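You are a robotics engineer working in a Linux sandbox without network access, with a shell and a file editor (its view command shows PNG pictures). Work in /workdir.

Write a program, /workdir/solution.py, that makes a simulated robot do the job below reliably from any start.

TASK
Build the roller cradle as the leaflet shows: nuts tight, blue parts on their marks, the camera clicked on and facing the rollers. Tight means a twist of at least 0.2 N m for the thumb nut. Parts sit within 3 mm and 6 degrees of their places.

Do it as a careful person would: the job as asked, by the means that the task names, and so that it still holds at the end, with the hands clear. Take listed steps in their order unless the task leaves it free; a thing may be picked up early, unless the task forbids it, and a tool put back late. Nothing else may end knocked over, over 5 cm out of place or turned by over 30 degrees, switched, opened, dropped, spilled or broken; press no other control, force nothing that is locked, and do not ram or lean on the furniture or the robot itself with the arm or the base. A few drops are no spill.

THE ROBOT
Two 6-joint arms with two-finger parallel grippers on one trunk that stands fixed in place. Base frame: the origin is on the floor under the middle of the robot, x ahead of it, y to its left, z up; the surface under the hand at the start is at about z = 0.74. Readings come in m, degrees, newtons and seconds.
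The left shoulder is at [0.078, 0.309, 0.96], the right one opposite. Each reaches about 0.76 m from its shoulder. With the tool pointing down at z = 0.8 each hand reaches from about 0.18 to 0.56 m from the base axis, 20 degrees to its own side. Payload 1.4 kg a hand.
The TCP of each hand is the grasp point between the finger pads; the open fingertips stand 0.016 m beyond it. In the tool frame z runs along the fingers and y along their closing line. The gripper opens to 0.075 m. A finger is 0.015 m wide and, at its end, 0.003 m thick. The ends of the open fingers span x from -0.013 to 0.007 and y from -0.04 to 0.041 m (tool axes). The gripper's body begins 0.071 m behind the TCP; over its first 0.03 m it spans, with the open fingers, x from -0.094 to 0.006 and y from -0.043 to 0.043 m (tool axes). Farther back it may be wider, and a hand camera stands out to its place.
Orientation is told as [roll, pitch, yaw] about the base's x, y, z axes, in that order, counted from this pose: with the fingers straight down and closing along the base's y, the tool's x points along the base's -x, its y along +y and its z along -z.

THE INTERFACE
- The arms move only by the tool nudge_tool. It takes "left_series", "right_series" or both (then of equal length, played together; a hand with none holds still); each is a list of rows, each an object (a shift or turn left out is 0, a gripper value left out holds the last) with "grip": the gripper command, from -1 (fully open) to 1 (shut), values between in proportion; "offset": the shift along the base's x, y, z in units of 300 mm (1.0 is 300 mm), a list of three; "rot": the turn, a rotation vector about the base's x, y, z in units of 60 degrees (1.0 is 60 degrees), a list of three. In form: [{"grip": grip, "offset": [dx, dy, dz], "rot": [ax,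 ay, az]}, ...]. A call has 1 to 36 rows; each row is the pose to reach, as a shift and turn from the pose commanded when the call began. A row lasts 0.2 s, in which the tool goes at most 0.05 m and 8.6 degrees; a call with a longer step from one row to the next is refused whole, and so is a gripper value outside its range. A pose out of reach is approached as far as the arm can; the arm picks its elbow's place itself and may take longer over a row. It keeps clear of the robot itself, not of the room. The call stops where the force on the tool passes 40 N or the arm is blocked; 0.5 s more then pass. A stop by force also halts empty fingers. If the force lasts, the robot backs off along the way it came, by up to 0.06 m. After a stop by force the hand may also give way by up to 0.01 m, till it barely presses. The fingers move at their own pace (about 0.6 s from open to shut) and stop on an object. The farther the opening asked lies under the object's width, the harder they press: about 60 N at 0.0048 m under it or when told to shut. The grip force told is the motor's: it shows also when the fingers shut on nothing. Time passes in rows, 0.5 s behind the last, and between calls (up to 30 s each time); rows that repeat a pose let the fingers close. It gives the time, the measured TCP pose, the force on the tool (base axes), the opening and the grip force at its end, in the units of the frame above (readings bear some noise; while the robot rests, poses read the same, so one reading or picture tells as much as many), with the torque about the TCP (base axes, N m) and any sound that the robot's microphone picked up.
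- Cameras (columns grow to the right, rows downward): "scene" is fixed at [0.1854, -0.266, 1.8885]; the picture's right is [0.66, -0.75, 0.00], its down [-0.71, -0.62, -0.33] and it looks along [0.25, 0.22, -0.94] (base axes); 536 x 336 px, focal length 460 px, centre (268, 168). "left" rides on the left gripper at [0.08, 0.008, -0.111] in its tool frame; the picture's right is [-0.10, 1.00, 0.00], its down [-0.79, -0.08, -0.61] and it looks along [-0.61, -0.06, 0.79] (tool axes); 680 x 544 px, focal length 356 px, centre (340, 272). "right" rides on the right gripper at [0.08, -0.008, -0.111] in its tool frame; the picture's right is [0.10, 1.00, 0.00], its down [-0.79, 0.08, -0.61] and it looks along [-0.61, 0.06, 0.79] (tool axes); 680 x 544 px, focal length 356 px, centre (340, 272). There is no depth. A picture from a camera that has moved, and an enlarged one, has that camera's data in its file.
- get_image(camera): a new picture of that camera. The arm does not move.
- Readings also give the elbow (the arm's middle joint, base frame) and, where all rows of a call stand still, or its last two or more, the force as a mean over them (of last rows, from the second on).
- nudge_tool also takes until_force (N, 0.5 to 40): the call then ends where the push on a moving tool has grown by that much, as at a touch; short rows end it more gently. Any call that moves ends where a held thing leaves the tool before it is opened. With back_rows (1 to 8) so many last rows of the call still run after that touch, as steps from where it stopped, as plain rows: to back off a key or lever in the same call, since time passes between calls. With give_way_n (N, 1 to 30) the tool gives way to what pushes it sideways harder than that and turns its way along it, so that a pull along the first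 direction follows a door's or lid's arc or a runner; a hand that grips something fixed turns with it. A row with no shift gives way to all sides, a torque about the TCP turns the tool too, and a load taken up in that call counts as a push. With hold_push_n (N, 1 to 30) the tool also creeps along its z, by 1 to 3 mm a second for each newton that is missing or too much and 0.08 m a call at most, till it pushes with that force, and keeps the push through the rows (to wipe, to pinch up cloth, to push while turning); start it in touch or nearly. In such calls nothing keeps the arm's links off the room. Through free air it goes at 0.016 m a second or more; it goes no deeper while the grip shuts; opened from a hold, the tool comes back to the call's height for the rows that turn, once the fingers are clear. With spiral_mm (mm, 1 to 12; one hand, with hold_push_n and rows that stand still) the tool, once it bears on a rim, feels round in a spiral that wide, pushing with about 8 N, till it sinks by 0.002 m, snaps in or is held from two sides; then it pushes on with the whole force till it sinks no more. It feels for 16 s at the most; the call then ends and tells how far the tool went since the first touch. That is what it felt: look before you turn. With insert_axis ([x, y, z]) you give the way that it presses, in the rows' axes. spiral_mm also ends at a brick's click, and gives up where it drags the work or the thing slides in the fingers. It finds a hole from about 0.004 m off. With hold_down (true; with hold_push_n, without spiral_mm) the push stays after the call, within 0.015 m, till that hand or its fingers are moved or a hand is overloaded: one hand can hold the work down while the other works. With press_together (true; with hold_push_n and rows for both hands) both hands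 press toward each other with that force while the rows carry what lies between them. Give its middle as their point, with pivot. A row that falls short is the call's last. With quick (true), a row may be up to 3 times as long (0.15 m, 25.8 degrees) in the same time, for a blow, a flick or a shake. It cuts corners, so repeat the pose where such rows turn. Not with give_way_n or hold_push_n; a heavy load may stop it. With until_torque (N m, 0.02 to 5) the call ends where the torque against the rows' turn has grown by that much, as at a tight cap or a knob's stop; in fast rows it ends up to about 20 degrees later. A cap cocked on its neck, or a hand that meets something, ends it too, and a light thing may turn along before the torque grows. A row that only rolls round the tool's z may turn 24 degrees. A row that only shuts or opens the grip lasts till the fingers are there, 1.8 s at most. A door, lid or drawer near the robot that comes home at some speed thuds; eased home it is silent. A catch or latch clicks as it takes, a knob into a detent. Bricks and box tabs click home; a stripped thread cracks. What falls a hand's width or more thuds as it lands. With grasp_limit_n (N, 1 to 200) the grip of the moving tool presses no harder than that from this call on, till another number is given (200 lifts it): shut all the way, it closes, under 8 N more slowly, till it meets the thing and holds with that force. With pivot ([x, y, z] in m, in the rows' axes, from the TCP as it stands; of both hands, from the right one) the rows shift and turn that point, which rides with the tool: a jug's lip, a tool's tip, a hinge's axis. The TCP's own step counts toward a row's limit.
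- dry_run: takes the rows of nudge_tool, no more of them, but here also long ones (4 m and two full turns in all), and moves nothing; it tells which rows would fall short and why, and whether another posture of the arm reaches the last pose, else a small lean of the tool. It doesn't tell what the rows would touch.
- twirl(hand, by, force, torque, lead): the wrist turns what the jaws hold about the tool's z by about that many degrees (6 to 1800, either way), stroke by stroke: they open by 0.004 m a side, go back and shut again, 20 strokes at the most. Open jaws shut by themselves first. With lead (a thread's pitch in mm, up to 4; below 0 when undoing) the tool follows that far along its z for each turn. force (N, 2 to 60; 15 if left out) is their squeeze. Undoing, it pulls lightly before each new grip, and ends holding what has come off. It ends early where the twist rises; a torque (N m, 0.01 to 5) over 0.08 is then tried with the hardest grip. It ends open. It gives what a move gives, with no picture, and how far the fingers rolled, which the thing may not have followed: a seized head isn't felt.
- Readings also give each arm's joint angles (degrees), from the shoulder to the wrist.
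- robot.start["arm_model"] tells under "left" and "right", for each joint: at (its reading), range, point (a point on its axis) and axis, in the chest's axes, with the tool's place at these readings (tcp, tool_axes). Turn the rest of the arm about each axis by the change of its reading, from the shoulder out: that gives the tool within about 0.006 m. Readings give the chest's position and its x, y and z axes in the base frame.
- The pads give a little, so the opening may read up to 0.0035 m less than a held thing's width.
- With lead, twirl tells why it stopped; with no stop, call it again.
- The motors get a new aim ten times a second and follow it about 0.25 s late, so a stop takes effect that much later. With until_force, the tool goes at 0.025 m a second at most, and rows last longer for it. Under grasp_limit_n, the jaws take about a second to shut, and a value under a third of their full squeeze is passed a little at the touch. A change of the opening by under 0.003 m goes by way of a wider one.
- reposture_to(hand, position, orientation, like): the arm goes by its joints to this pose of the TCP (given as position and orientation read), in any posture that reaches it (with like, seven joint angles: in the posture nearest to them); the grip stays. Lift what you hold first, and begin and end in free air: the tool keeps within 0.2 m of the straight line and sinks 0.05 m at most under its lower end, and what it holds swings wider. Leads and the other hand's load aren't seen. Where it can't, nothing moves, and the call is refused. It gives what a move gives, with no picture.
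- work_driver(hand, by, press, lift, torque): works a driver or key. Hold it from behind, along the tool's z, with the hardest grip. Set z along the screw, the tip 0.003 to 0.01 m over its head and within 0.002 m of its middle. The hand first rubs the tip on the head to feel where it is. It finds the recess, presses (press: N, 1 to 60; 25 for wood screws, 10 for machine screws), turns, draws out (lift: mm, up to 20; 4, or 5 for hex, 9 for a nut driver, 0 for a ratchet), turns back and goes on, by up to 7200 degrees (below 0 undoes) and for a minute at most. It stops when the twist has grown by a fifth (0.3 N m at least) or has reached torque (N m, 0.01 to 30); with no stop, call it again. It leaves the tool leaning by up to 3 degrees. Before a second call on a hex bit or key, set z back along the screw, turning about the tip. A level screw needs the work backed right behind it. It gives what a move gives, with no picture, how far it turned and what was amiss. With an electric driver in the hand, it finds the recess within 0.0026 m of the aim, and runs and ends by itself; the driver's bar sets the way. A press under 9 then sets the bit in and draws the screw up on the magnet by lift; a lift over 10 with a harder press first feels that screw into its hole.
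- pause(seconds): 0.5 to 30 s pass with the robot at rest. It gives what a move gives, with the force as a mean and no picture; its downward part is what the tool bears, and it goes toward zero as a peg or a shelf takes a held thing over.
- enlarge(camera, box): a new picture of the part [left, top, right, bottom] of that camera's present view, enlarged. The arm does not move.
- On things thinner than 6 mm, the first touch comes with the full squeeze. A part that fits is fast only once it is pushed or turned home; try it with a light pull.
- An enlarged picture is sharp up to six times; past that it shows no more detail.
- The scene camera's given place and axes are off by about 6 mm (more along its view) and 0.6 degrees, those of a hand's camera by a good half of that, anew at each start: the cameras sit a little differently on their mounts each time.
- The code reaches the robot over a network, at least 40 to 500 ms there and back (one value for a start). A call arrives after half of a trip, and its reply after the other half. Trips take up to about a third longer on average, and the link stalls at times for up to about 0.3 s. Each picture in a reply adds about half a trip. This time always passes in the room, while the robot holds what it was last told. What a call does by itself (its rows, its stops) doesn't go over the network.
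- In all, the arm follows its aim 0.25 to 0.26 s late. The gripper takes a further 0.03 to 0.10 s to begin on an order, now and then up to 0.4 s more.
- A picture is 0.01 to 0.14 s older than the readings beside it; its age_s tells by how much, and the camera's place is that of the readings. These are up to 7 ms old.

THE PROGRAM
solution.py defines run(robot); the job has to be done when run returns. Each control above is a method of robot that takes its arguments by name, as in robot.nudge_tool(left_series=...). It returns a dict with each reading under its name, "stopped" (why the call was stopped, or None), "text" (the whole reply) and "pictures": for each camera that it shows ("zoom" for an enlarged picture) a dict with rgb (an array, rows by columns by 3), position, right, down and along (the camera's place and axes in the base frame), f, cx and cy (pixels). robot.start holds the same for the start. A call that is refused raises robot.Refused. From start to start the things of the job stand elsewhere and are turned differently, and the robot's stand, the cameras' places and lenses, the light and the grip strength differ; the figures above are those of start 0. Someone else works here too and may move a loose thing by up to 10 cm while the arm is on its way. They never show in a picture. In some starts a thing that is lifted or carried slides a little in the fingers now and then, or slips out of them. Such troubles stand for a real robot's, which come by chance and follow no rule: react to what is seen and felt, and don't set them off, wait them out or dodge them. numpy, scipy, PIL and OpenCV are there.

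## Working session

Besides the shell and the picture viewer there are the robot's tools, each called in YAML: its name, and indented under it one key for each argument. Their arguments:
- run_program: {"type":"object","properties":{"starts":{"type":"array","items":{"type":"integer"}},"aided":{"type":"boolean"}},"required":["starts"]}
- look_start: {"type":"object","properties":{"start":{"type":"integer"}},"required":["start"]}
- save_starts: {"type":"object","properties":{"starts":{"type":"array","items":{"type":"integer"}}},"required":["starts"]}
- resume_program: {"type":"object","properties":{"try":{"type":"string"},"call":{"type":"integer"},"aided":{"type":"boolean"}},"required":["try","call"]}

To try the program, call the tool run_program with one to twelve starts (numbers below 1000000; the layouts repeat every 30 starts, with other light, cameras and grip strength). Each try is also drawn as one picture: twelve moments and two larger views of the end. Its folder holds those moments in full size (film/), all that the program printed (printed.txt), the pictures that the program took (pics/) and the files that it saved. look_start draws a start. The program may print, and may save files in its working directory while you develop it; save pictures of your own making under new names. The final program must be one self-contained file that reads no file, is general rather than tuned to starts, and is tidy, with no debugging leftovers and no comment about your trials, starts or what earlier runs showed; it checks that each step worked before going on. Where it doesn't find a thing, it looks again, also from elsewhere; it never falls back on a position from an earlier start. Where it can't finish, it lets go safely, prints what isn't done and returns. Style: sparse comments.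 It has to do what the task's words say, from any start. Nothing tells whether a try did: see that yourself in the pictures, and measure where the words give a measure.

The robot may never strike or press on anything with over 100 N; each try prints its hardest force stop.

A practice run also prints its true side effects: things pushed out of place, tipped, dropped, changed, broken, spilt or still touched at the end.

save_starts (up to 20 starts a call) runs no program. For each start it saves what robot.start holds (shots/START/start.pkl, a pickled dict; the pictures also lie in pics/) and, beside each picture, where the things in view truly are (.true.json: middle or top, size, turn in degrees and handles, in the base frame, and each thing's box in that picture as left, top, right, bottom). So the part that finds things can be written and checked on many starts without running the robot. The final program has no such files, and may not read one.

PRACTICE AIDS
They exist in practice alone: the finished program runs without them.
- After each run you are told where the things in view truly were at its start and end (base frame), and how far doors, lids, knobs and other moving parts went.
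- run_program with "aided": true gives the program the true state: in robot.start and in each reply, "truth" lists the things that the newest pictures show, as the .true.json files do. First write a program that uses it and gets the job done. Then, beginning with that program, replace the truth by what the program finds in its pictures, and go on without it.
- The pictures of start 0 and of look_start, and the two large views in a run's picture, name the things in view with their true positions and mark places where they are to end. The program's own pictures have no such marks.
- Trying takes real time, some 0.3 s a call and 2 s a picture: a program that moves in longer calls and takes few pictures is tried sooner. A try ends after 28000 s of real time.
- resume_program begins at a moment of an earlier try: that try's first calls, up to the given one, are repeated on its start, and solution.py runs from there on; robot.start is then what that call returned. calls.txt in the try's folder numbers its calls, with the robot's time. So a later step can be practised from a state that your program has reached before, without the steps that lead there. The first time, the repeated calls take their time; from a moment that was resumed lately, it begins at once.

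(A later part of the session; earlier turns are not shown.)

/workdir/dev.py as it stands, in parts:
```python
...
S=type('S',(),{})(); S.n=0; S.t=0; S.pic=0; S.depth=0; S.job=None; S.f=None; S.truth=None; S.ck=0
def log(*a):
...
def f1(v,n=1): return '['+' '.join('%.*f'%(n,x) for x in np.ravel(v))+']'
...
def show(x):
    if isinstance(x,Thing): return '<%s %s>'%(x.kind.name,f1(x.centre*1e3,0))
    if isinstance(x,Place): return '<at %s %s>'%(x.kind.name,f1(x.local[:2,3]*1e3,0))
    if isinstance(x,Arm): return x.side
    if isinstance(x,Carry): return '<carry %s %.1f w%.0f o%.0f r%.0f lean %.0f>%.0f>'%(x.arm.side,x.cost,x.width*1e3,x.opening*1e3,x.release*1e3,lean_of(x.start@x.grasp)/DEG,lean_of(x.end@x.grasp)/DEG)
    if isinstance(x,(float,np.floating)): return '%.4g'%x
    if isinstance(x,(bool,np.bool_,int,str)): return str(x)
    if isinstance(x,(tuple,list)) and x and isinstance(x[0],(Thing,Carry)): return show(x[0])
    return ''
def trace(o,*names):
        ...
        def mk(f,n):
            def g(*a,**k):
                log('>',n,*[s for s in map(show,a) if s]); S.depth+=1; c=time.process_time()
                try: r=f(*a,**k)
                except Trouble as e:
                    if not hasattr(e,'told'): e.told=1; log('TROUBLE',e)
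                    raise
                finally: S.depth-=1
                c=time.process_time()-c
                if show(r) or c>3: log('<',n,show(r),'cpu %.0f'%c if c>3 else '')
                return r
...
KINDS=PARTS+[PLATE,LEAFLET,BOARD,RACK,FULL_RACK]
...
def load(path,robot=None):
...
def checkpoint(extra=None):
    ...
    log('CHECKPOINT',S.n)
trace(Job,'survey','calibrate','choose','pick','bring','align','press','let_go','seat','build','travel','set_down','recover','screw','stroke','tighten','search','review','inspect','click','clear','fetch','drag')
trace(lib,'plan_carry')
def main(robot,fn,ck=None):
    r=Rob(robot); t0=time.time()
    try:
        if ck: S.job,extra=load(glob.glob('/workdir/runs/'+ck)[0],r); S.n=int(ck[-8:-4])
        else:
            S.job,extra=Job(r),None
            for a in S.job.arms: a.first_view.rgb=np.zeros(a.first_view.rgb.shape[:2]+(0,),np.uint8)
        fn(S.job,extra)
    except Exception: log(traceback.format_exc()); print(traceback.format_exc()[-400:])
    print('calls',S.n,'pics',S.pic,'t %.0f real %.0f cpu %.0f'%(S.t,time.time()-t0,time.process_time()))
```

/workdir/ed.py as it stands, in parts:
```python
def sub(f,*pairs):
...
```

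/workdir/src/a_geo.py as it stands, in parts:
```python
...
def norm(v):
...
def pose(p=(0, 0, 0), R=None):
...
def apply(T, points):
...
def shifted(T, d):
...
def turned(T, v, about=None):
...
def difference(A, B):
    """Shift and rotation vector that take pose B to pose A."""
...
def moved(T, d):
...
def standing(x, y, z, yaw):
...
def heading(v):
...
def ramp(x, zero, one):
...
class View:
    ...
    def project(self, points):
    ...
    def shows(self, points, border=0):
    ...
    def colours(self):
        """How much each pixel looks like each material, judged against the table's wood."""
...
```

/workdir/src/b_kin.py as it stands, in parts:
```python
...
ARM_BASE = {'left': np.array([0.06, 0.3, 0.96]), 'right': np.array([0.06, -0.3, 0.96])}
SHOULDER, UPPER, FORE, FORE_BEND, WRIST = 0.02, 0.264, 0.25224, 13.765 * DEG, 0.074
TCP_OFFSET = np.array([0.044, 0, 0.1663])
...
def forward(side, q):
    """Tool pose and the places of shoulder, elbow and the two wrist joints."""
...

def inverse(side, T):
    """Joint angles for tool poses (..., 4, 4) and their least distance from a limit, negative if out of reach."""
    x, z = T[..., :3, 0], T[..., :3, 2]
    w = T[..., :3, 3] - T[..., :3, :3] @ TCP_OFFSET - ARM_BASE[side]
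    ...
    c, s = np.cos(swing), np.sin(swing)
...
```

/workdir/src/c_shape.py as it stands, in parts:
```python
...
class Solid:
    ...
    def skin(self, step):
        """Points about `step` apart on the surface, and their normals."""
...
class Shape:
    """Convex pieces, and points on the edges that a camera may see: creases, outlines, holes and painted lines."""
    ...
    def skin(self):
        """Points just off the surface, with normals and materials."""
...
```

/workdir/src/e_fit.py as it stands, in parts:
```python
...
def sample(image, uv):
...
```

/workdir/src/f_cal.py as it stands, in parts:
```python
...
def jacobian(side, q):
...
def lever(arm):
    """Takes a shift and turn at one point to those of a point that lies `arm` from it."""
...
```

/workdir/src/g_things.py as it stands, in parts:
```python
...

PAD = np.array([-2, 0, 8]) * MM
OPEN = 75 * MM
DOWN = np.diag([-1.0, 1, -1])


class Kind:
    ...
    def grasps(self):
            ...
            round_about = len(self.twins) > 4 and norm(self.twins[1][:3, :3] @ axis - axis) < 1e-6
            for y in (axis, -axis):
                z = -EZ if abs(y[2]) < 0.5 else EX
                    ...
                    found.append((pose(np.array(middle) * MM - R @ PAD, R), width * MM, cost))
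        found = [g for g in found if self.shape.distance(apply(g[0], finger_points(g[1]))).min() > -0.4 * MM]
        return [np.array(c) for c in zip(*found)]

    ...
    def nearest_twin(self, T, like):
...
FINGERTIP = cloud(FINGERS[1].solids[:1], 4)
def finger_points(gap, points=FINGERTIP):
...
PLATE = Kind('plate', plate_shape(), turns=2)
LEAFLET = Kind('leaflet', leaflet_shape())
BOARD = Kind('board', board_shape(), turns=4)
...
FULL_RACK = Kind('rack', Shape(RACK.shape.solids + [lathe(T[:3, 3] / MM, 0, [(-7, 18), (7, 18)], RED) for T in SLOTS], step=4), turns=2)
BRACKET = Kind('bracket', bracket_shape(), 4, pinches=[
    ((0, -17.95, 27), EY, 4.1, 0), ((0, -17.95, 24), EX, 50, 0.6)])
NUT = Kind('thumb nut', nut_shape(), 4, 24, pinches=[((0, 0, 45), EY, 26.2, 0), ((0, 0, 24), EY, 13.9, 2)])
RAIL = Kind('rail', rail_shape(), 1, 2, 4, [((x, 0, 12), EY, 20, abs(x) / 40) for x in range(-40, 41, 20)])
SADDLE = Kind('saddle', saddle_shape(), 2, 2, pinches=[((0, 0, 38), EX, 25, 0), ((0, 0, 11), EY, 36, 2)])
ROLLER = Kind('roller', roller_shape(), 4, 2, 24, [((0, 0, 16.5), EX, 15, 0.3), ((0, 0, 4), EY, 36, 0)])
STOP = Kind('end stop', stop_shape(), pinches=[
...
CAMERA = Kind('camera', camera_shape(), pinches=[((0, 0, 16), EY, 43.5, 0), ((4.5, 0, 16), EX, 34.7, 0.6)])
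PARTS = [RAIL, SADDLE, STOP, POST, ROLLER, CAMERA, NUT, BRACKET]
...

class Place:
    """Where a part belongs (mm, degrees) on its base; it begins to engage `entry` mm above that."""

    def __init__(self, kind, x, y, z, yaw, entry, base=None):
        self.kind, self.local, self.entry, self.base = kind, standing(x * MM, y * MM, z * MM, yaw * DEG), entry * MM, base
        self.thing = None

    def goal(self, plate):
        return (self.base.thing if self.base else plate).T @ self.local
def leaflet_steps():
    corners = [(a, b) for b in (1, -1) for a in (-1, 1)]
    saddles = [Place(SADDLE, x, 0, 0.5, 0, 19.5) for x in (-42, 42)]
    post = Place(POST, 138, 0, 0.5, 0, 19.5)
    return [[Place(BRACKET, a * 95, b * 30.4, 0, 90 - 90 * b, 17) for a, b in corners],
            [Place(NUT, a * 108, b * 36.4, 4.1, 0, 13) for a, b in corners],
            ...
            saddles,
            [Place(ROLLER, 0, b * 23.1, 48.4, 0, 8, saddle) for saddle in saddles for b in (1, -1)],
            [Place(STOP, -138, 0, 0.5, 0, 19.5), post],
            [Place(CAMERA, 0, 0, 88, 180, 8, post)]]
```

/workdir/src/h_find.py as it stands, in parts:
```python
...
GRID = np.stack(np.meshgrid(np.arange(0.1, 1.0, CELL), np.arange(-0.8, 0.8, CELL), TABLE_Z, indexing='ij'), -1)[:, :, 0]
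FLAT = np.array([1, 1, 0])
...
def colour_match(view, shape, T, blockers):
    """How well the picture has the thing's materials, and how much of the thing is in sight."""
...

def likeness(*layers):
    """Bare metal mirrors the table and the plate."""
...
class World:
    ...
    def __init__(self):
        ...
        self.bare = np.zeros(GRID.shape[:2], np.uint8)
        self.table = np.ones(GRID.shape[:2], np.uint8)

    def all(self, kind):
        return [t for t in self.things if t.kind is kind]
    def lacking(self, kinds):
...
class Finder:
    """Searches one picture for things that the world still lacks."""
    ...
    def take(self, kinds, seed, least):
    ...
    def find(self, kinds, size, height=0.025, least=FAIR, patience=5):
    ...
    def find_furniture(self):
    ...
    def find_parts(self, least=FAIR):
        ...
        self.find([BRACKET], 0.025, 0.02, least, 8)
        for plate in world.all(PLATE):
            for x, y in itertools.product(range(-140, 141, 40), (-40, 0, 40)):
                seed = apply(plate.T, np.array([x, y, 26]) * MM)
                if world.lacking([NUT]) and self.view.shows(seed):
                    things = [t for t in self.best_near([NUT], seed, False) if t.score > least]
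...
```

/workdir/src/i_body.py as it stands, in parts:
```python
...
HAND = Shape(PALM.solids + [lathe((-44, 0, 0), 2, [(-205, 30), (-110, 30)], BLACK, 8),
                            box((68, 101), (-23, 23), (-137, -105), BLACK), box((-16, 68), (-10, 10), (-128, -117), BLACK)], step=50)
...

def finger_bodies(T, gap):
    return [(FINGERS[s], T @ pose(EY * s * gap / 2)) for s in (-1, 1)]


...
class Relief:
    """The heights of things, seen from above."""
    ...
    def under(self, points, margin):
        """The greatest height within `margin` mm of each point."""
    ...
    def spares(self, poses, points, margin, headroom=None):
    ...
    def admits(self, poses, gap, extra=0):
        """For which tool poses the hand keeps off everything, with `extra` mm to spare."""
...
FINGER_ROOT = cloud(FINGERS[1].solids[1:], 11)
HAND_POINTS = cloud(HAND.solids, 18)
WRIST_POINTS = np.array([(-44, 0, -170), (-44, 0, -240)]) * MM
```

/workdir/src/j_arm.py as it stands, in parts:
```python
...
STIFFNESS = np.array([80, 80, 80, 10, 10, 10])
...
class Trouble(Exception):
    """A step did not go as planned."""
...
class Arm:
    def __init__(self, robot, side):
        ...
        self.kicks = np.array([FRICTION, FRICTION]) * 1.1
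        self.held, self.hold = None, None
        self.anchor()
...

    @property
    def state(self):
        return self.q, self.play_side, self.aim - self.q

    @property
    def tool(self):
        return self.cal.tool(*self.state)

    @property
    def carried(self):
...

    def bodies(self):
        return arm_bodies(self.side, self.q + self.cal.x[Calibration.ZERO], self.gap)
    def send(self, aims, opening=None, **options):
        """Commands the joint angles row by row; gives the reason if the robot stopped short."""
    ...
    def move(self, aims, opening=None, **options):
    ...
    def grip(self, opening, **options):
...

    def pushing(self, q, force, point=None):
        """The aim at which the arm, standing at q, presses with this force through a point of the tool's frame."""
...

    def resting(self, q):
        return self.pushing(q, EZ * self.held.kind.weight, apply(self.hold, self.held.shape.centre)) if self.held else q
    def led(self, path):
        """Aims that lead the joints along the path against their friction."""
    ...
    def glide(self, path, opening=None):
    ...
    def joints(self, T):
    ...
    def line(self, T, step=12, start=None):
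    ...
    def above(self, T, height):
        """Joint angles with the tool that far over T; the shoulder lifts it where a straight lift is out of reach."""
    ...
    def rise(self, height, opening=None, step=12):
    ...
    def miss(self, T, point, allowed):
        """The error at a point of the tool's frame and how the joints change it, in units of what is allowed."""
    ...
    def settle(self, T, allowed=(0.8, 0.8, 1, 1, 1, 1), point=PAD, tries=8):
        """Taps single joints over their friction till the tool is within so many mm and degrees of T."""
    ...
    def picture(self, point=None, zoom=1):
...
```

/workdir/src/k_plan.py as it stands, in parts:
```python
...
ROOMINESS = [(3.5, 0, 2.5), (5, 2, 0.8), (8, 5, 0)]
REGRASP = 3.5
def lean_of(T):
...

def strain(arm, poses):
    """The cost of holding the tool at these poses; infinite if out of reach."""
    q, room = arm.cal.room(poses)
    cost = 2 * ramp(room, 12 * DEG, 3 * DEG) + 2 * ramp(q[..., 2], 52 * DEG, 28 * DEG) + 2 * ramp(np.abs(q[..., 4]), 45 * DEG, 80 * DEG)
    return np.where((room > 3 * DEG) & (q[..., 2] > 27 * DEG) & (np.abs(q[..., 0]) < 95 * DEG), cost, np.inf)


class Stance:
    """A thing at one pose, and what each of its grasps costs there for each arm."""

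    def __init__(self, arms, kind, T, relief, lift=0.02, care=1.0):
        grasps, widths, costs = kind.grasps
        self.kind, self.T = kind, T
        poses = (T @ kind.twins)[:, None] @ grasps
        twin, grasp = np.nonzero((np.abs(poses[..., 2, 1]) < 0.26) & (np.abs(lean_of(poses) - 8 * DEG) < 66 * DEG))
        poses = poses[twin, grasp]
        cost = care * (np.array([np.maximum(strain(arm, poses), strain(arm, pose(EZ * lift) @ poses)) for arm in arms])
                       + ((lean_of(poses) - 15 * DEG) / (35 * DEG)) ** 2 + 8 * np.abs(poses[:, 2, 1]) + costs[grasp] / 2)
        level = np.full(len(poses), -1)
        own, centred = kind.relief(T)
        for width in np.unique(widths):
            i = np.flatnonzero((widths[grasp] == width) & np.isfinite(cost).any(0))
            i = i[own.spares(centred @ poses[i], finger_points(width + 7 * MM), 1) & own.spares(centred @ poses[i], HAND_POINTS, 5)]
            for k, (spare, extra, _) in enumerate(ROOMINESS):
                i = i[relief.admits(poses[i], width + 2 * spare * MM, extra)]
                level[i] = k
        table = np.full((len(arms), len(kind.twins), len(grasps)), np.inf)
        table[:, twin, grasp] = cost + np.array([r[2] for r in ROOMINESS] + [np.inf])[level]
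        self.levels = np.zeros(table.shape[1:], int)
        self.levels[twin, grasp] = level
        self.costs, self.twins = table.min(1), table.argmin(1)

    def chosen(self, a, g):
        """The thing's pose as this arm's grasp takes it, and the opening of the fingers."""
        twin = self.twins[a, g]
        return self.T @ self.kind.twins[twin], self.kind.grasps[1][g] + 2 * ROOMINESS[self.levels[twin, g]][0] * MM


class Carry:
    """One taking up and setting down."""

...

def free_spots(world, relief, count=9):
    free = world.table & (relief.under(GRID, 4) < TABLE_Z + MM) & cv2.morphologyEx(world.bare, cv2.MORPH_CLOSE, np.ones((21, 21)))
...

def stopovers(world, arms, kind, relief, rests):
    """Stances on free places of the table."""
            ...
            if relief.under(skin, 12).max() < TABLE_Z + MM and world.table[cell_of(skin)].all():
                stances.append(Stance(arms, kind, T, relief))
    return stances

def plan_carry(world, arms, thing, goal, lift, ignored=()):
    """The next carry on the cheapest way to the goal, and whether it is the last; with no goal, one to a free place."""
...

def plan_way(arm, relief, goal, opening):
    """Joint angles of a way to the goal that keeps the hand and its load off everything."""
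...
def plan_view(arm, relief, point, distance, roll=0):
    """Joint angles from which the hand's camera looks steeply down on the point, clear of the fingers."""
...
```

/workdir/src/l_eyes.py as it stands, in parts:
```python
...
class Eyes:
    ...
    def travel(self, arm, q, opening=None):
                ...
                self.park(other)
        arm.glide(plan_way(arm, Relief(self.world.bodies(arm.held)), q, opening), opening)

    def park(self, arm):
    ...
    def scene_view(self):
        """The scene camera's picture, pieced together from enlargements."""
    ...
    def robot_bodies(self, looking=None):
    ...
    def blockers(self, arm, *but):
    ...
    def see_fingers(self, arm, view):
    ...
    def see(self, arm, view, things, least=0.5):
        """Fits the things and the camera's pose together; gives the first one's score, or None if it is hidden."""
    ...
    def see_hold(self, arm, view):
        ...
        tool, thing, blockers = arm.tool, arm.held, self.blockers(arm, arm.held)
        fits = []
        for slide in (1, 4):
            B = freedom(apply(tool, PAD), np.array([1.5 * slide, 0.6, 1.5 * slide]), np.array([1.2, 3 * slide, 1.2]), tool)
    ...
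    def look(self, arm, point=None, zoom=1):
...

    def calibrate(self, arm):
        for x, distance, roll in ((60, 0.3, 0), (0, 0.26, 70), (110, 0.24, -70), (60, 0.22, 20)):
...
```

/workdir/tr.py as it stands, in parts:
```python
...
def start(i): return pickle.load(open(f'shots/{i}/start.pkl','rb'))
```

```bash
cd /workdir && python3 - <<'EOF'
from ed import sub
# kinematics for many poses
sub('src/b_kin.py','def inverse(side, T):','''def hand_points(side, q, points):
    """Where points of the tool's frame lie for many sets of joint angles."""
    def turn(a, b, angle):
        return a * np.cos(angle) - b * np.sin(angle), a * np.sin(angle) + b * np.cos(angle)

    q, (x, y, z) = q.T[..., None], (points + TCP_OFFSET).T
    x, y = turn(x, y, q[5])
    z, y = turn(z, y, q[4])
    for length, angle in ((WRIST, q[3] + FORE_BEND), (FORE, q[2] - FORE_BEND), (UPPER, q[1])):
        z, x = turn(z + length, x, angle)
    return np.stack([*turn(x + SHOULDER, y, q[0]), z], -1) + ARM_BASE[side]


def inverse(side, T):''')
sub('src/g_things.py','''PAD = np.array([-2, 0, 8]) * MM
''','''PAD, TIP = np.array([-2, 0, 8]) * MM, np.array([2, 0, 11.5]) * MM
''',
('''            for y in (axis, -axis):''','''        found = [g for'''),'''            for y, pad in itertools.product((axis, -axis), (PAD, TIP)):
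                z = -EZ if abs(y[2]) < 0.5 else EX
                for lean in range(-40, 61, 10) if round_about else [*range(-180, 180, 5), -58, -53, 53, 58]:
                    R = rot(y * -lean * DEG) @ np.array([np.cross(y, z), y, z]).T
                    found.append((pose(np.array(middle) * MM - R @ pad, R), width * MM, cost + 1.5 * (pad is TIP)))
''',
"((0, -17.95, 27), EY, 4.1, 0), ((0, -17.95, 24), EX, 50, 0.6)])","((0, -17.95, 27), EY, 4.1, 0), ((0, -17.95, 24), EX, 50, 0.6), ((0, -17.95, 33), EX, 50, 2),\n    ((-19, -17.95, 34), EY, 4.1, 4), ((19, -17.95, 34), EY, 4.1, 4)])",
"((0, 0, 45), EY, 26.2, 0)","((0, 0, 46), EY, 26.2, 0)",
"abs(x) / 40) for x in range(-40, 41, 20)]","(x / 30) ** 2) for x in range(-60, 61, 20)]",
"pinches=[((0, 0, 38), EX, 25, 0), ((0, 0, 11), EY, 36, 2)])","pinches=[\n    ((0, 0, 38), EX, 25, 0), ((0, 0, 11), EY, 36, 2), ((0, 28, 40), EX, 25, 4), ((10.5, 0, 42), EY, 70, 5)])",
"((0, 0, 16.5), EX, 15, 0.3), ((0, 0, 4), EY, 36, 0)]","((0, 0, 16), EX, 15, 0.3), ((0, 0, 3), EY, 36, 0)]")
sub('src/i_body.py','''

def finger_bodies''','''DECK = Shape([box((20, 165), (-480, 480), (740, 860), BLACK)], step=500)


def finger_bodies''')
sub('src/j_arm.py',('    def pushing(self','    def resting'),'''    def pushing(self, q, force, point=PAD, torque=(0, 0, 0)):
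        """The aim at which the arm, standing at q, presses with this force through a point of the tool's frame."""
        J = lever(forward(self.side, q)[0][:3, :3] @ point) @ jacobian(self.side, q)
        return q + J.T @ np.append(force, torque) / STIFFNESS

''')
sub('src/k_plan.py',('def strain(','def free_spots'),'''def strain(arm, poses):
    """The cost of holding the tool at these poses; infinite if out of reach or against the robot's deck."""
    q, room = arm.cal.room(poses)
    cost = 2 * ramp(room, 12 * DEG, 3 * DEG) + 3 * ramp(q[:, 2], 52 * DEG, 20 * DEG) + 2 * ramp(np.abs(q[:, 4]), 45 * DEG, 80 * DEG)
    ok = (room > 3 * DEG) & (q[:, 2] > 20 * DEG) & (q[:, 2] < 160 * DEG) & (np.abs(q[:, 0]) < 95 * DEG)
    near = ok & (poses[:, 0, 3] < 0.42)
    hand = hand_points(arm.side, q[near], HAND_CORNERS)
    ok[near] = ~((DECK.distance(hand) < 0.01) | (np.linalg.norm((hand - ARM_BASE[arm.side])[..., :2], axis=-1) < 0.07)).any(1)
    return np.where(ok, cost, np.inf)


class Stance:
    """A thing at one pose, and what each of its grasps costs there for each arm.

    twist: the fingers come at it askew and turn it as they shut; sweep: through so many twins it is to be turned on.
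    """

    def __init__(self, arms, kind, T, relief, lift=0.0, twist=0, sweep=0, grasps=None):
        self.kind, self.T = kind, T
        self.grasps, self.widths, costs = grasps or kind.grasps
        self.poses = poses = (T @ kind.twins)[:, None] @ self.grasps
        if twist:
            pads = poses[..., :3, :3] @ TIP
            poses[..., :3, :3] = rot(EZ * twist) @ poses[..., :3, :3]
            poses[..., :3, 3] += pads - poses[..., :3, :3] @ TIP
            costs = costs + np.where(self.widths < 26 * MM, abs(twist) / (5 * DEG), np.inf)
        twin, grasp = np.nonzero((np.abs(poses[..., 2, 1]) < 0.26) & (np.abs(lean_of(poses) - 8 * DEG) < 66 * DEG))
        poses = poses[twin, grasp]
        cost = (np.array([np.maximum(strain(arm, poses), strain(arm, pose(EZ * lift) @ poses) if lift else 0) for arm in arms])
                + ((lean_of(poses) - 15 * DEG) / (35 * DEG)) ** 2 + 8 * np.abs(poses[:, 2, 1]) + costs[grasp] / 2)
        tightness, opening = np.full(len(poses), np.inf), np.zeros(len(poses))
        own, centred = kind.relief(T)
        for width in np.unique(self.widths):
            i = np.flatnonzero((self.widths[grasp] == width) & np.isfinite(cost).any(0))
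            width = (width + 0.04 * abs(math.sin(twist))) / math.cos(twist)
            i = i[own.spares(centred @ poses[i], finger_points(width + 7 * MM), 1) & own.spares(centred @ poses[i], HAND_POINTS, 5)]
            for spare, extra, penalty in ROOMINESS:
                gap = min(width + 2 * spare * MM, OPEN)
                i = i[relief.admits(poses[i], gap, extra)]
                tightness[i], opening[i] = penalty, gap
        self.table = np.full((len(arms),) + self.poses.shape[:2], np.inf)
        self.table[:, twin, grasp] = cost + tightness
        self.table = np.max([np.roll(self.table, k, 1) for k in range(sweep + 1)], axis=0)
        self.openings = np.zeros(self.poses.shape[:2])
        self.openings[twin, grasp] = opening
        self.costs = self.table.min(1)

    def chosen(self, a, g):
        """The thing's pose as this arm's grasp takes it, the tool's pose and the opening of the fingers."""
        twin = self.table[a, :, g].argmin()
        return self.T @ self.kind.twins[twin], self.poses[twin, g], self.openings[twin, g]


class Carry:
    """One taking up and setting down."""

    def __init__(self, arms, source, target):
        total = source.costs + target.costs
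        a, g = np.unravel_index(total.argmin(), total.shape)
        self.arm, self.cost, self.end = arms[a], total[a, g], target.T
        self.grasp, self.width = source.grasps[g], source.widths[g]
        self.start, tool, self.opening = source.chosen(a, g)
        self.approach = inv(self.start) @ tool


''',
"def stopovers(world, arms, kind, relief, rests):","def stopovers(world, arms, kind, relief, rests, grasps=None):",
"stances.append(Stance(arms, kind, T, relief))","stances.append(Stance(arms, kind, T, relief, 0.02, grasps=grasps))",
('def plan_carry(','def plan_way'),'''def source_stance(arms, thing, relief):
    stances = [Stance(arms, thing.kind, thing.T, relief)]
    if stances[0].costs.min() > 4 and thing.kind not in (ROLLER, NUT):
        stances += [Stance(arms, thing.kind, thing.T, relief, twist=a * DEG) for a in (-36, -24, -12, 12, 24, 36)]
    return min(stances, key=lambda s: s.costs.min())


def target_stance(arms, place, goal, relief, grasps=None):
    stance = Stance(arms, place.kind, goal, relief, place.entries[0] + 0.008, sweep=5 * (place.kind is NUT), grasps=grasps)
    stance.costs *= 1.5
    return stance


def plan_carry(world, arms, thing, place=None, goal=None):
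    """The next carry on the cheapest way to the place; with no place, one that takes the thing out of the way."""
    kind, relief = thing.kind, Relief(world.bodies(thing))
    source = source_stance(arms, thing, relief)
    rests = kind.rests[:1] if (thing.T @ kind.twins)[:, 2, 2].max() > 0.9 else kind.rests
    if place is None:
        stops = stopovers(world, arms, kind, Relief(world.bodies()), rests)
        carries = [Carry(arms, source, stop) for stop in stops if norm(stop.T[:3, 3] - thing.centre) > 0.12]
        return min((c for c in carries if np.isfinite(c.cost)), key=lambda c: c.cost, default=None)
    target = target_stance(arms, place, goal, relief)
    best = Carry(arms, source, target)
    regrasp = REGRASP * (3 if kind is ROLLER else 1)
    stops = stopovers(world, arms, kind, relief, rests) if best.cost > source.costs.min() + target.costs.min() + regrasp else []
    if stops:
        costs, onward = np.array([s.costs for s in stops]), target.costs
        for _ in range(3):
            remaining = (costs + onward).min((1, 2)) + regrasp
            onward = np.minimum(onward, (costs + remaining[:, None, None]).min(0))
        totals = (costs + source.costs).min((1, 2)) + remaining
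        if totals.min() < best.cost:
            best = Carry(arms, source, stops[totals.argmin()])
    return best if np.isfinite(best.cost) else None


def plan_strokes(arm, relief, seat):
    """The grasp on a knob that lets the arm turn it farthest, where a stroke begins, and how far it goes."""
    plans = []
    for lean in range(-10, 50, 5):
        R = rot(EY * -lean * DEG) @ DOWN
        x, _, z = (FINGERTIP @ R.T).T
        low = x[z < z.min() + 4 * MM]
        grasp = pose((-(low.min() + low.max()) / 2, 0, 43 * MM - z.min()), R)
        starts = np.array([standing(*seat[:3, 3], heading(ARM_BASE[arm.side] - seat[:3, 3]) + a * DEG) for a in range(0, 360, 5)])
        poses = starts @ grasp
        ok = (np.maximum(strain(arm, poses), strain(arm, pose(EZ * 0.012) @ poses)) < 2.4) & relief.admits(poses, 0.04, 3)
        edges = np.flatnonzero(np.diff(np.concatenate([[0], ok & (arm.cal.room(poses)[1] > 7 * DEG), [0]])))
        plans += [((b - a - 1) * 5 - abs(lean) / 2, grasp, starts[b - 1], (b - a - 1) * 5 * DEG) for a, b in edges.reshape(-1, 2)]
    if max((p[3] for p in plans), default=0) < 30 * DEG:
        raise Trouble('there is no room to turn the thumb nut')
    return max(plans, key=lambda p: p[0])[1:]


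''')
sub('src/i_body.py',"HAND_POINTS = cloud","HAND_CORNERS = np.vstack([s.corners for s in HAND.solids[:3]])\nHAND_POINTS = cloud")
sub('src/g_things.py',('class Place:','    def goal'),'''class Place:
    """Where a part belongs (mm, degrees) on its base, and how far above that its holes or slots begin to engage."""

    def __init__(self, kind, x, y, z, yaw, entries, base=None):
        self.kind, self.base, self.thing = kind, base, None
        self.local, self.entries = standing(x * MM, y * MM, z * MM, yaw * DEG), np.array(entries) * MM

''',"0, 0.5, 0, 19.5) for","0, 0.5, 0, [19.5]) for","138, 0, 0.5, 0, 19.5)\n","138, 0, 0.5, 0, [19.5])\n","b, 17)","b, [17, 9])","0, 13)","0, [13])","0, 40)]","0, [40, 13])]","0, 8, saddle","0, [23.4, 8], saddle","0, 19.5), post","0, [19.5]), post","180, 8, post","180, [8], post")
sub('src/h_find.py',"        self.table = np.ones(GRID.shape[:2], np.uint8)\n","        self.table = np.ones(GRID.shape[:2], np.uint8)\n        self.unchecked = np.ones(GRID.shape[:2], np.float32)\n",
"        for plate in world.all(PLATE):\n","\n    def find_on_plate(self, least):\n        \"\"\"Black parts don't stand out there, so it is searched all over.\"\"\"\n        world = self.world\n        for plate in world.all(PLATE):\n",
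("                if world.lacking([NUT]) and",None),'''                if world.lacking([NUT, CAMERA]) and self.view.shows(seed):
                    self.take(world.lacking([NUT, CAMERA]), seed, least)
''')
sub('src/l_eyes.py',"arm.glide(plan_way(arm, Relief(self.world.bodies(arm.held)), q, opening), opening)",'''way = [arm.q] + plan_way(arm, Relief(self.world.bodies(arm.held) + [(DECK, np.eye(4))]), q, opening)
        arm.glide(way[1:-1] + [way[-2] + (q - way[-2]) * share for share in (0, 0.5, 0.85, 1)], opening)''',
('    def calibrate(self',None),'''    def review(self, arm, view, things):
        """Corrects these things by the picture, and forgets those that are plainly not there."""
        for thing in things:
            near = not arm or norm(thing.centre - view.T[:3, 3]) < 0.42
            if near and colour_match(view, *thing.body, self.blockers(arm, thing))[1] > 0.5:
                score = self.see(arm, view, [thing], 0.6 if arm else 0.5) or 0
                if score > 0.6 and arm:
                    thing.doubt, thing.score = min(thing.doubt, 3), max(thing.score, score)
                elif score < 0.4 and thing.kind.pinches and (arm and thing.score < 0.7 or bare_at(view, thing)):
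                    self.world.things.remove(thing)

    def scan(self, arm, view):
        """Goes over all that a hand's picture shows."""
        world = self.world
        self.review(arm, view, [t for t in world.things if not t.built and t.kind not in (PLATE, LEAFLET)])
        finder = Finder(world, view, self.robot_bodies(arm))
        finder.find([BOARD], 0.08, 0.012, 0.55, 2)
        finder.find_parts(0.62)
        finder.find_on_plate(0.65)
        world.unchecked *= 1 - sample(finder.unexplained, view.project(GRID)) * view.shows(GRID, 50) * (
            np.linalg.norm(GRID - view.T[:3, 3], axis=-1) < 0.42)

    def look_at(self, point, distance=0.28):
        """Brings the nearer hand's camera over the point; gives that arm, or None."""
        for arm in sorted(self.arms, key=lambda a: norm(point - ARM_BASE[a.side]) + 0.1 * norm(point - a.tool[:3, 3])):
            q = plan_view(arm, Relief(self.world.bodies()), point, distance)
            if q is not None:
                self.travel(arm, q, OPEN)
                return arm

    def scan_at(self, point, distance=0.28):
        arm = self.look_at(point, distance)
        if arm:
            self.scan(arm, self.look(arm))
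        self.world.unchecked[np.linalg.norm((GRID - point) * FLAT, axis=-1) < 0.06] = 0

    def calibrate(self, arm):
        for x, distance, roll in ((60, 0.3, 0), (0, 0.26, 70), (110, 0.24, -70), (60, 0.22, 20)):
            point = apply(self.plate.T, -EX * arm.sign * x * MM)
            q = plan_view(arm, Relief(self.world.bodies()), point, distance, roll * arm.sign)
            if q is not None:
                self.travel(arm, q, 0.05)
                view = arm.picture()
                self.see_fingers(arm, view)
                self.see(arm, view, [self.plate])
                if roll == 20:
                    self.scan(arm, view)

    def overview(self):
        for arm in self.arms:
            self.park(arm)
        world, view = self.world, self.scene_view()
        finder = Finder(world, view, self.robot_bodies())
        finder.find_furniture()
        if world.lacking([PLATE]):
            raise Trouble('the plate is not found')
        if self.plate is None:
            self.plate = world.all(PLATE)[0]
            T = PLATE.nearest_twin(self.plate.T, standing(0, 0, 0, -math.pi / 2))
            self.plate.T, self.plate.doubt = standing(*T[:2, 3], PLATE_TOP, heading(T[:, 0])), 0
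        for thing in [t for t in world.things if t.kind.pinches and not t.built and bare_at(view, t)]:
            world.things.remove(thing)
        finder = Finder(world, view, self.robot_bodies())
        finder.find_parts()
        known = Finder(world, view, []).unexplained
        world.unchecked = cv2.erode(np.where(view.shows(GRID), sample(known * (1 - view.colours[..., WOOD]), view.project(GRID)), 1), None)

    def search(self, kinds):
        """Looks closely at what is only roughly known and, while one of these kinds lacks, at what is not yet seen."""
        world, tried = self.world, []
        reach = np.min([np.linalg.norm((GRID - base) * FLAT, axis=-1) for base in ARM_BASE.values()], axis=0)
        likely = (reach < 0.77) & (GRID[..., 0] > 0.19) & (np.abs(GRID[..., 1]) < 0.62)
        for _ in range(24):
            hand = max(self.arms, key=lambda a: norm(a.q - a.home)).tool[:3, 3]
            rough = [t for t in world.things if t.doubt > 3 and t.kind is not LEAFLET and t not in tried]
            unseen = world.unchecked * likely * (0.3 + world.table) * (Relief(world.bodies()).under(GRID, 4) < PLATE_TOP + MM)
            unseen = cv2.GaussianBlur(unseen, (0, 0), 12)
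            if rough:
                tried.append(min(rough, key=lambda t: norm(t.centre - hand)))
                self.scan_at(np.mean([t.centre for t in rough if norm(t.centre - tried[-1].centre) < 0.17], axis=0))
            elif world.lacking(kinds) and unseen.max() > 0.02:
                self.scan_at(GRID[np.unravel_index(unseen.argmax(), unseen.shape)])
            else:
                return

    def survey(self):
        self.overview()
        for arm in self.arms:
            self.calibrate(arm)
        self.search(PARTS)
''')
sub('src/h_find.py','def likeness(','''def bare_at(view, thing):
    points = apply(thing.T, thing.shape.skin[0])
    return (sample(view.colours[..., WOOD], view.project(points)) * view.shows(points)).mean() > 0.8


def likeness(''')
EOF
cat > src/m_job.py <<'EOF'


# ---------------------------------------------------------------- handling parts

def clearance(thing, tool):
    """How far the tool must rise for its fingertips to be level with the thing's top."""
    return max(apply(thing.T, thing.shape.corners)[:, 2].max() - apply(tool, finger_points(0))[:, 2].min(), 0)


class Hands(Eyes):
    def find_again(self, arm, view, thing, least):
        if (self.see(arm, view, [thing], least) or 0) < least:
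            self.world.things.remove(thing)
            self.lost = thing.centre
            raise Trouble(f'the {thing.kind.name} is not where it was')

    def pick(self, thing, carry):
        arm, kind, world = carry.arm, thing.kind, self.world

        def grasp():
            return kind.nearest_twin(thing.T, carry.start) @ carry.approach

        height = clearance(thing, grasp())
        self.travel(arm, arm.above(grasp(), height + 0.025), carry.opening)
        view = self.look(arm)
        self.find_again(arm, view, thing, 0.5)
        self.review(arm, view, [t for t in world.things if t.kind.pinches and not t.built and 0 < norm(t.centre - thing.centre) < 0.15])
        if not Relief(world.bodies(thing)).admits(shifted(grasp(), EZ * 0.003)[None], carry.opening - MM)[0]:
            raise Trouble(f'something stands too near the {kind.name}')
        arm.glide([arm.above(grasp(), height + 0.005)])
        slack = np.clip((carry.opening - carry.width) / MM / 8, 0.6, 2)
        arm.settle(arm.cal.tool(arm.above(grasp(), height + 0.003)), (slack, slack, 2.5, 1.5, 1.5, 1.5))
        arm.glide([arm.above(grasp(), h) for h in np.linspace(height, 0.002, int(height / 0.008) + 2)[1:]])
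        self.find_again(arm, self.look(arm, thing.centre, 1.5), thing, 0.4)
        arm.settle(grasp())
        before = inv(arm.tool) @ kind.nearest_twin(thing.T, carry.start)
        arm.grip(0)
        if not -4.5 * MM < arm.gap - carry.width < 2 * MM or arm.gap < 2 * MM:
            arm.grip(carry.opening)
            raise Trouble(f'the {kind.name} is not gripped')
        slide = difference(before @ carry.approach, np.eye(4)) * (1, 0, 1, 0, 1, 0)
        arm.held, arm.hold, arm.width = thing, moved(np.eye(4), slide) @ inv(carry.grasp), carry.width
        arm.rise(0.04)
        self.look(arm, apply(arm.carried, thing.shape.centre), 1 if kind is RAIL else 1.8)

    def press(self, arm, T, force):
        """Lowers the held thing toward T and gives how far it stays above that."""
        path = arm.line(T @ inv(arm.hold), 3)
        arm.move(arm.led(path) + [arm.pushing(path[-1], force, arm.hold[:3, 3])] * 2)
        return (arm.carried - T)[2, 3]

    def let_go(self, arm, opening):
        thing = arm.held
        thing.T, arm.held = arm.carried, None
        arm.move([arm.q])
        arm.grip(opening)
        arm.rise(clearance(thing, arm.tool) + 0.02, step=8)

    def set_down(self, arm, T=None):
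        """Puts the held thing on the table, at T if the hold allows that."""
        thing, world = arm.held, self.world
        relief = Relief(world.bodies(thing))
        stances = [] if T is None else [Stance([arm], thing.kind, T, relief, grasps=arm.grasps)]
        if not stances or np.isinf(stances[0].costs.min()):
            stances = stopovers(world, [arm], thing.kind, relief, thing.kind.rests, arm.grasps)
        best = min(stances, key=lambda s: s.costs.min() + 9 * (s.T[2, 2] < 0.9), default=None)
        if best is None or np.isinf(best.costs.min()):
            raise Trouble(f'there is no free place for the {thing.kind.name}')
        T, tool, opening = best.chosen(0, 0)
        self.travel(arm, arm.above(tool, 0.025))
        self.look(arm)
        arm.glide(arm.line(shifted(T, EZ * 0.007) @ inv(arm.hold), 6))
        self.press(arm, shifted(T, -EZ * MM), -EZ * 2)
        self.let_go(arm, opening)
        thing.T, thing.level, thing.doubt = T, True, 3.0
        self.find_again(arm, self.look(arm), thing, 0.5)

    def align(self, arm, goal, height, zoom=1.8, limits=(0.5, 0.5, 1, 1, 1, 0.7)):
        """Holds the thing so far above its goal, by sight."""
        for _ in range(5):
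            self.look(arm, apply(goal(), EZ * (height + 0.01)), zoom)
            T, point = shifted(goal(), EZ * height) @ inv(arm.hold), arm.hold[:3, 3]
            if np.abs(arm.miss(T, point, limits)[0]).max() < 1.4:
                return
            arm.settle(T, limits, point)

    def insert(self, arm, place, goal, rest=0.0):
        """Brings the held thing down till it is `rest` above its goal."""
        for _ in range(5):
            self.align(arm, goal, place.entries[0] + 0.002)
            for entry in place.entries:
                if (arm.carried - goal())[2, 3] > entry + 0.005:
                    arm.glide(arm.line(shifted(goal(), EZ * (entry + 0.002)) @ inv(arm.hold), 3))
                arm.settle(shifted(goal(), EZ * (entry - 0.003)) @ inv(arm.hold), (0.7, 0.7, 1.5, 1.5, 1.5, 1), arm.hold[:3, 3], 3)
            if self.press(arm, shifted(goal(), EZ * rest), -EZ * 3) < 0.002:
                return
            arm.rise(max(place.entries[0] + 0.004 - (arm.carried - goal())[2, 3], 0.003))
        raise Trouble(f'the {place.kind.name} does not go in')

    def insert_rail(self, arm, place, goal):
        """The rail is tipped so that one edge dips between the brackets, laid against them and righted."""
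        def tipped(angle):
            return turned(goal(), goal()[:3, 0] * -angle * DEG, apply(goal(), EY * 10 * MM))

        point, top, side = arm.hold[:3, 3], place.entries[0], goal()[:3, 1]
        for _ in range(4):
            self.align(arm, lambda: shifted(tipped(18), -side * 0.003), top + 0.003, 1, (0.8, 0.8, 1, 0.4, 0.6, 0.4))
            for angle, height, force in ((18, top - 0.006, -EZ * 2), (18, top - 0.006, side * 2 - EZ * 2),
                                         (9, top - 0.005, side * 2 - EZ * 2), (0, top - 0.008, side - EZ * 3)):
                self.press(arm, shifted(tipped(angle), EZ * height - side * 0.003 * (force @ side < 0.5)), force)
            self.look(arm)
            if (arm.carried - goal())[2, 3] < top - 0.005:
                self.press(arm, shifted(goal(), EZ * 0.018), -EZ * 0)
                self.align(arm, goal, place.entries[1] + 0.002, 1, (2, 0.5, 1.2, 0.6, 3, 2))
                if self.press(arm, goal(), -EZ * 6) < 0.0015:
                    return
            arm.rise(top + 0.012 - (arm.carried - goal())[2, 3])
        raise Trouble('the rail does not go in')

    def click(self, arm, goal):
        for force in (6, 10, 14, 18, 23, 28):
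            arm.move([arm.pushing(arm.joints(goal() @ inv(arm.hold)), -EZ * force, arm.hold[:3, 3])] * 2)
            if 'click' in arm.text:
                return
        raise Trouble('the camera does not click')

    def stroke(self, arm, seat, grasp, angles, heights, force=0, trim=0, **options):
        path = [arm.joints(shifted(turned(seat, -EZ * a), EZ * h) @ grasp) for a, h in zip(angles, heights)]
        aims = [arm.pushing(q, EZ * force) for q in arm.led(path)]
        return arm.send(aims[:-1] + [aims[-1] + trim] * 2 + [path[-1]], **options)

    def screw(self, arm, seat):
        """Runs the thumb nut down its stud, stroke by stroke, with a grip that slips before the thread suffers."""
        nut, light, wide = arm.held, KNOB - 1.8 * MM, KNOB + 12 * MM
        angles = np.linspace(0, 70, 8)[1:] * DEG
        arm.grip(light)
        self.stroke(arm, seat, inv(arm.hold), angles, THREAD - angles * LEAD, -3)
        self.let_go(arm, wide)
        grasp, seat, span = plan_strokes(arm, Relief(self.world.bodies(nut)), seat)
        nut.T, nut.level, nut.doubt = shifted(seat, EZ * THREAD), False, 1.5
        self.travel(arm, arm.above(nut.T @ grasp, 0.02))
        angles, trim, seated = np.linspace(0, span, int(span / (16 * DEG)) + 2), np.zeros(6), False
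        for k in range(int(2 * THREAD / LEAD / span) + 2):
            if k % 3 == 0 or seated:
                self.find_again(arm, self.look(arm, nut.centre, 1.8), nut, 0.45)
            height = (nut.T - seat)[2, 3]
            arm.settle(shifted(seat, EZ * height) @ grasp, (1.3, 1.3, 1.2, 2, 2, 5))
            if seated and height < 0.8 * MM:
                self.tighten(arm, seat, grasp)
                arm.held, arm.hold = nut, inv(arm.tool) @ seat
                return
            arm.grip(light)
            if height > span * LEAD + 0.6 * MM:
                seated = self.stroke(arm, seat, grasp, angles[1:], height - angles[1:] * LEAD, quick=True)
            else:
                seated = self.stroke(arm, seat, grasp, angles[1:], np.maximum(height - angles[1:] * LEAD, 0), until_torque=0.12)
            back = angles[angles < (heading(seat[:, 0]) - heading((arm.tool @ inv(grasp))[:, 0]) + 0.1) % (2 * math.pi)][::-1]
            height = max(height - back[0] * LEAD, 0)
            nut.T = shifted(seat, EZ * height)
            arm.grip(wide)
            self.stroke(arm, seat, grasp, back, height + 0.004 * ramp(back, 0, 0.8), trim=trim, quick=True)
            trim = np.clip(trim + 0.7 * (arm.joints(nut.T @ grasp) - arm.q), -DEG, DEG)
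        raise Trouble('the thumb nut does not run down')

    def tighten(self, arm, seat, grasp):
        arm.grip(0)
        for _ in range(12):
            arm.move([arm.pushing(arm.q, np.zeros(3), torque=-EZ * 0.55)] * 3)
            if arm.torque[2] > 0.45:
                return
        raise Trouble('the thumb nut does not get tight')


# ---------------------------------------------------------------- the job

class Job(Hands):
    def __init__(self, robot):
        super().__init__(robot)
        self.steps, self.lost = leaflet_steps(), None

    def choose(self, places):
        """The loose thing that suits the first of these places best, with the others in mind."""
        world, kind = self.world, places[0].kind
        things = [t for t in world.all(kind) if not t.built]
        if not things:
            raise Trouble(f'no loose {kind.name} is found')
        sources = [Stance(self.arms, kind, t.T, Relief(world.bodies(t))).costs for t in things]
        relief = Relief(world.bodies(*things))
        targets = [Stance(self.arms, kind, p.goal(self.plate), relief).costs for p in places if p.kind is kind][:len(things)]
        costs = np.array([[min((s + t).min(), min(s.min(), 20) + min(t.min(), 20) + 2 * REGRASP) for s in sources] for t in targets])
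        costs[0] *= 1.1
        return things[min(itertools.permutations(range(len(things))), key=lambda p: sum(c[i] for c, i in zip(costs, p)))[0]]

    def obstacle(self, thing, place):
        """A loose part that is in the way of taking the thing to its place."""
        world, goal = self.world, place.goal(self.plate)
        loose = [t for t in world.things if t.kind.pinches and not t.built and t is not thing and t.kind is not ROLLER]
        for other in loose:
            if not Relief([other.body]).spares(goal[None], thing.shape.skin[0], 8, -2)[0]:
                return other

        def cost(*gone):
            relief = Relief(world.bodies(thing, *gone))
            return (min(source_stance(self.arms, thing, relief).costs.min(), 30)
                    + min(target_stance(self.arms, place, goal, relief).costs.min(), 30))

        near = [t for t in loose if min(norm(t.centre - p) for p in (thing.centre, goal[:3, 3])) < 0.2 + t.shape.radius]
        if near and cost() > cost(*near) + 6:
            return min(near, key=lambda t: cost(t) - cost(*[o for o in near if o is not t]))

    def seat(self, arm, place):
        thing, kind = arm.held, place.kind
        stance = target_stance([arm], place, place.goal(self.plate), Relief(self.world.bodies(thing)), arm.grasps)
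        if np.isinf(stance.costs.min()):
            raise Trouble(f'the {kind.name} sits badly in the fingers')
        end, tool, opening = stance.chosen(0, 0)

        def goal():
            return kind.nearest_twin(place.goal(self.plate), end)

        self.travel(arm, arm.above(tool, place.entries[0] + 0.015))
        if kind is RAIL:
            self.insert_rail(arm, place, goal)
        else:
            self.insert(arm, place, goal, {NUT: THREAD, CAMERA: 0.004}.get(kind, 0))
        if kind is BRACKET:
            self.press(arm, goal(), goal()[:3, 1] * 2 - EZ * 1.5)
        if kind is NUT:
            self.screw(arm, goal())
        if kind is CAMERA:
            self.click(arm, goal)
        self.let_go(arm, opening)
        thing.T, thing.level, thing.doubt = goal(), False, 1.5
        self.find_again(arm, self.look(arm, thing.centre, 1 if kind is RAIL else 1.6), thing, 0.45)
        if norm(thing.T[:3, 3] - goal()[:3, 3]) > 0.0025:
            raise Trouble(f'the {kind.name} is not in its place')
        thing.built, thing.level, thing.doubt, place.thing = True, True, 0.7, thing

    def recover(self):
        """Frees the hands and looks for what was lost."""
        for arm in self.arms:
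            if arm.held and not arm.holding:
                self.lost = arm.carried[:3, 3] * FLAT + EZ * PLATE_TOP
                self.world.things.remove(arm.held)
                arm.held = None
            if arm.tool[2, 3] < TABLE_Z + 0.15:
                arm.rise(0.05)
            if arm.held:
                self.set_down(arm)
        if self.lost is not None:
            lost, self.lost = self.lost, None
            self.scan_at(lost)
        if self.world.lacking(PARTS):
            self.overview()
            self.search(PARTS)

    def build(self, places):
        place, reason = places[0], None
        for _ in range(10):
            try:
                if reason:
                    self.recover()
                reason, thing = None, self.choose(places)
                obstacle, goal = self.obstacle(thing, place), place.goal(self.plate)
                carry = plan_carry(self.world, self.arms, *([obstacle] if obstacle else [thing, place, goal]))
                if carry is None:
                    self.lost = (obstacle or thing).centre
                    raise Trouble(f'no grasp reaches the {(obstacle or thing).kind.name}')
                self.pick(obstacle or thing, carry)
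                if carry.end is goal:
                    return self.seat(carry.arm, place)
                self.set_down(carry.arm, carry.end)
            except Trouble as trouble:
                reason = trouble
        raise reason or Trouble(f'the {place.kind.name} can not be brought to its place')
EOF
python3 - <<'EOF'
from ed import sub
sub('src/g_things.py',"OPEN = 75 * MM\n","OPEN = 75 * MM\nKNOB, THREAD, LEAD = 26.2 * MM, 7.2 * MM, 1.25 * MM / (2 * math.pi)\n")
sub('src/j_arm.py',"self.held, self.hold = None, None","self.held, self.hold, self.width = None, None, 0",
"    def bodies(self):",'''    @property
    def holding(self):
        return self.gap > max(self.width - 6 * MM, 2 * MM)

    @property
    def grasps(self):
        return inv(self.hold)[None], np.array([self.width]), np.zeros(1)

    def bodies(self):''')
sub('src/l_eyes.py',"        fits = []\n","        if not arm.holding:\n            raise Trouble(f'the {thing.kind.name} has slipped')\n        fits = []\n")
sub('dev.py',("    if isinstance(x,Carry)","    if isinstance(x,(float"),"    if isinstance(x,Carry): return '<carry %s %.1f w%.0f o%.0f lean %.0f to %s>'%(x.arm.side,x.cost,x.width*1e3,x.opening*1e3,lean_of(x.start@x.grasp)/DEG,f1(x.end[:3,3]*1e3,0))\n",
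"'drag')","'insert','insert_rail','overview','scan_at','obstacle')","'search','review',","'search',","(Thing,Carry))","(Thing,Carry,Place))",
"def main(robot",'''class Enough(BaseException): pass
S.limit=6; S.troubles=[]
def full(job,x=None,upto=9):
    if job.plate is None: job.survey(); log('world',*['%s%.0f/%.0f'%(show(t),t.score*100,t.doubt) for t in job.world.things],'lack',[k.name for k in job.world.lacking(KINDS[:-1])]); checkpoint()
    for step in job.steps[:upto]:
        for i,p in enumerate(step):
            if not p.thing: job.build(step[i:]); checkpoint()
    for a in job.arms: job.park(a)
    print('DONE',end=' ')
def main(robot''',"e.told=1; log('TROUBLE',e)","e.told=1; log('TROUBLE',e); S.troubles.append('%d %s'%(S.n,str(e)[:40]))\n                    if len(S.troubles)>S.limit: raise Enough()",
"    except Exception: log(traceback.format_exc()); print(traceback.format_exc()[-400:])\n","    except (Exception,Enough): log(traceback.format_exc()); print(traceback.format_exc()[-100:].strip())\n    print(S.troubles,end=' ')\n")
EOF
cat > solution.py <<'EOF'
import sys; sys.path.insert(0,'/workdir')
from dev import *
S.limit=1
def go(job,x):
    new=leaflet_steps()
    for a,b in zip(new[0],job.steps[0]): a.thing=b.thing
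    job.steps=new; job.lost=None; job.world.unchecked=np.ones(GRID.shape[:2],np.float32)
    full(job)
def run(robot): main(robot,go,'010_start5/ck0189.pkl')
EOF
python3 - <<'EOF'
from dev import *
import dev
dev.log=lambda *a: print(*a)
j=load('runs/010_start5/ck0189.pkl')[0]; j.steps=leaflet_steps()
q=j.arms[0].q; print(hand_points('left',q[None],HAND_CORNERS[:2]),apply(forward('left',q)[0],HAND_CORNERS[:2]))
for s in j.steps[1:]:
    for i,p in enumerate(s):
        t0=time.time(); t=j.choose(s[i:]); o=j.obstacle(t,p); g=p.goal(j.plate); c=plan_carry(j.world,j.arms,t,p,g); print(show(c),time.time()-t0)
        if p.kind is NUT: x=plan_strokes(c.arm,Relief(j.world.bodies(t)),g); print(lean_of(x[0])/DEG,x[2]/DEG)
        t.T=g; t.built=True; p.thing=t
EOF
```

```text
[[[0.1954 0.5465 1.1472]
  [0.1969 0.5526 1.0996]]] [[0.1954 0.5465 1.1472]
 [0.1969 0.5526 1.0996]]
> choose <at thumb nut [-108 36]>
< choose <thumb nut [445 258 766]> 
> obstacle <thumb nut [445 258 766]> <at thumb nut [-108 36]>
<carry left 0.2 w26 o42 lean 5 to [425 91 756]> 3.287386417388916
-10.0 234.99999999999997
> choose <at thumb nut [108 36]>
< choose <thumb nut [348 123 778]> 
> obstacle <thumb nut [348 123 778]> <at thumb nut [108 36]>
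<carry right 0.9 w26 o42 lean -5 to [424 -125 756]> 2.852449417114258
-5.0 234.99999999999997
> choose <at thumb nut [-108 -36]>
< choose <thumb nut [560 384 766]> 
> obstacle <thumb nut [560 384 766]> <at thumb nut [-108 -36]>
<carry left 0.0 w26 o42 lean 15 to [353 91 756]> 2.170257568359375
-10.0 239.99999999999997
> choose <at thumb nut [108 -36]>
< choose <thumb nut [216 331 766]> 
> obstacle <thumb nut [216 331 766]> <at thumb nut [108 -36]>
<carry left 0.0 w26 o42 lean 15 to [351 -125 756]> 1.7471675872802734
10.0 220.0
> choose <at rail [0 0]>
< choose <rail [225 57 750]> 
> obstacle <rail [225 57 750]> <at rail [0 0]>
<carry right 1.4 w20 o36 lean -5 to [388 -17 752]> 1.413912057876587
> choose <at saddle [-42 0]>
< choose <saddle [405 468 767]> 
> obstacle <saddle [405 468 767]> <at saddle [-42 0]>
<carry left 1.2 w25 o41 lean 15 to [388 25 752]> 0.99234938621521
> choose <at saddle [42 0]>
< choose <saddle [366 189 767]> 
> obstacle <saddle [366 189 767]> <at saddle [42 0]>
<carry left 1.2 w25 o41 lean 15 to [388 -59 752]> 0.5500814914703369
> choose <at roller [0 23]>
< choose <roller [523 -328 769]> 
> obstacle <roller [523 -328 769]> <at roller [0 23]>
<carry right 0.6 w15 o31 lean 10 to [411 25 801]> 1.0222735404968262
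> choose <at roller [0 -23]>
< choose <roller [474 -340 769]> 
> obstacle <roller [474 -340 769]> <at roller [0 -23]>
<carry right 0.5 w15 o31 lean 10 to [365 25 801]> 0.8380708694458008
> choose <at roller [0 23]>
< choose <roller [426 -351 769]> 
> obstacle <roller [426 -351 769]> <at roller [0 23]>
<carry right 0.5 w15 o31 lean 10 to [411 -59 801]> 0.6946468353271484
> choose <at roller [0 -23]>
< choose <roller [572 -317 770]> 
> obstacle <roller [572 -317 770]> <at roller [0 -23]>
<carry right 2.4 w15 o31 lean 20 to [365 -59 801]> 0.26418232917785645
> choose <at end stop [-138 0]>
< choose <end stop [216 232 790]> 
> obstacle <end stop [216 232 790]> <at end stop [-138 0]>
<carry left 0.0 w18 o34 lean 15 to [389 121 752]> 0.42676854133605957
> choose <at camera post [138 0]>
< choose <camera post [332 -435 788]> 
> obstacle <camera post [332 -435 788]> <at camera post [138 0]>
<carry right 0.0 w18 o34 lean 15 to [387 -155 752]> 0.9060947895050049
> choose <at camera [0 0]>
< choose <camera [198 -295 755]> 
> obstacle <camera [198 -295 755]> <at camera [0 0]>
<carry right 0.8 w44 o60 lean -5 to [387 -155 840]> 0.22309637069702148
```

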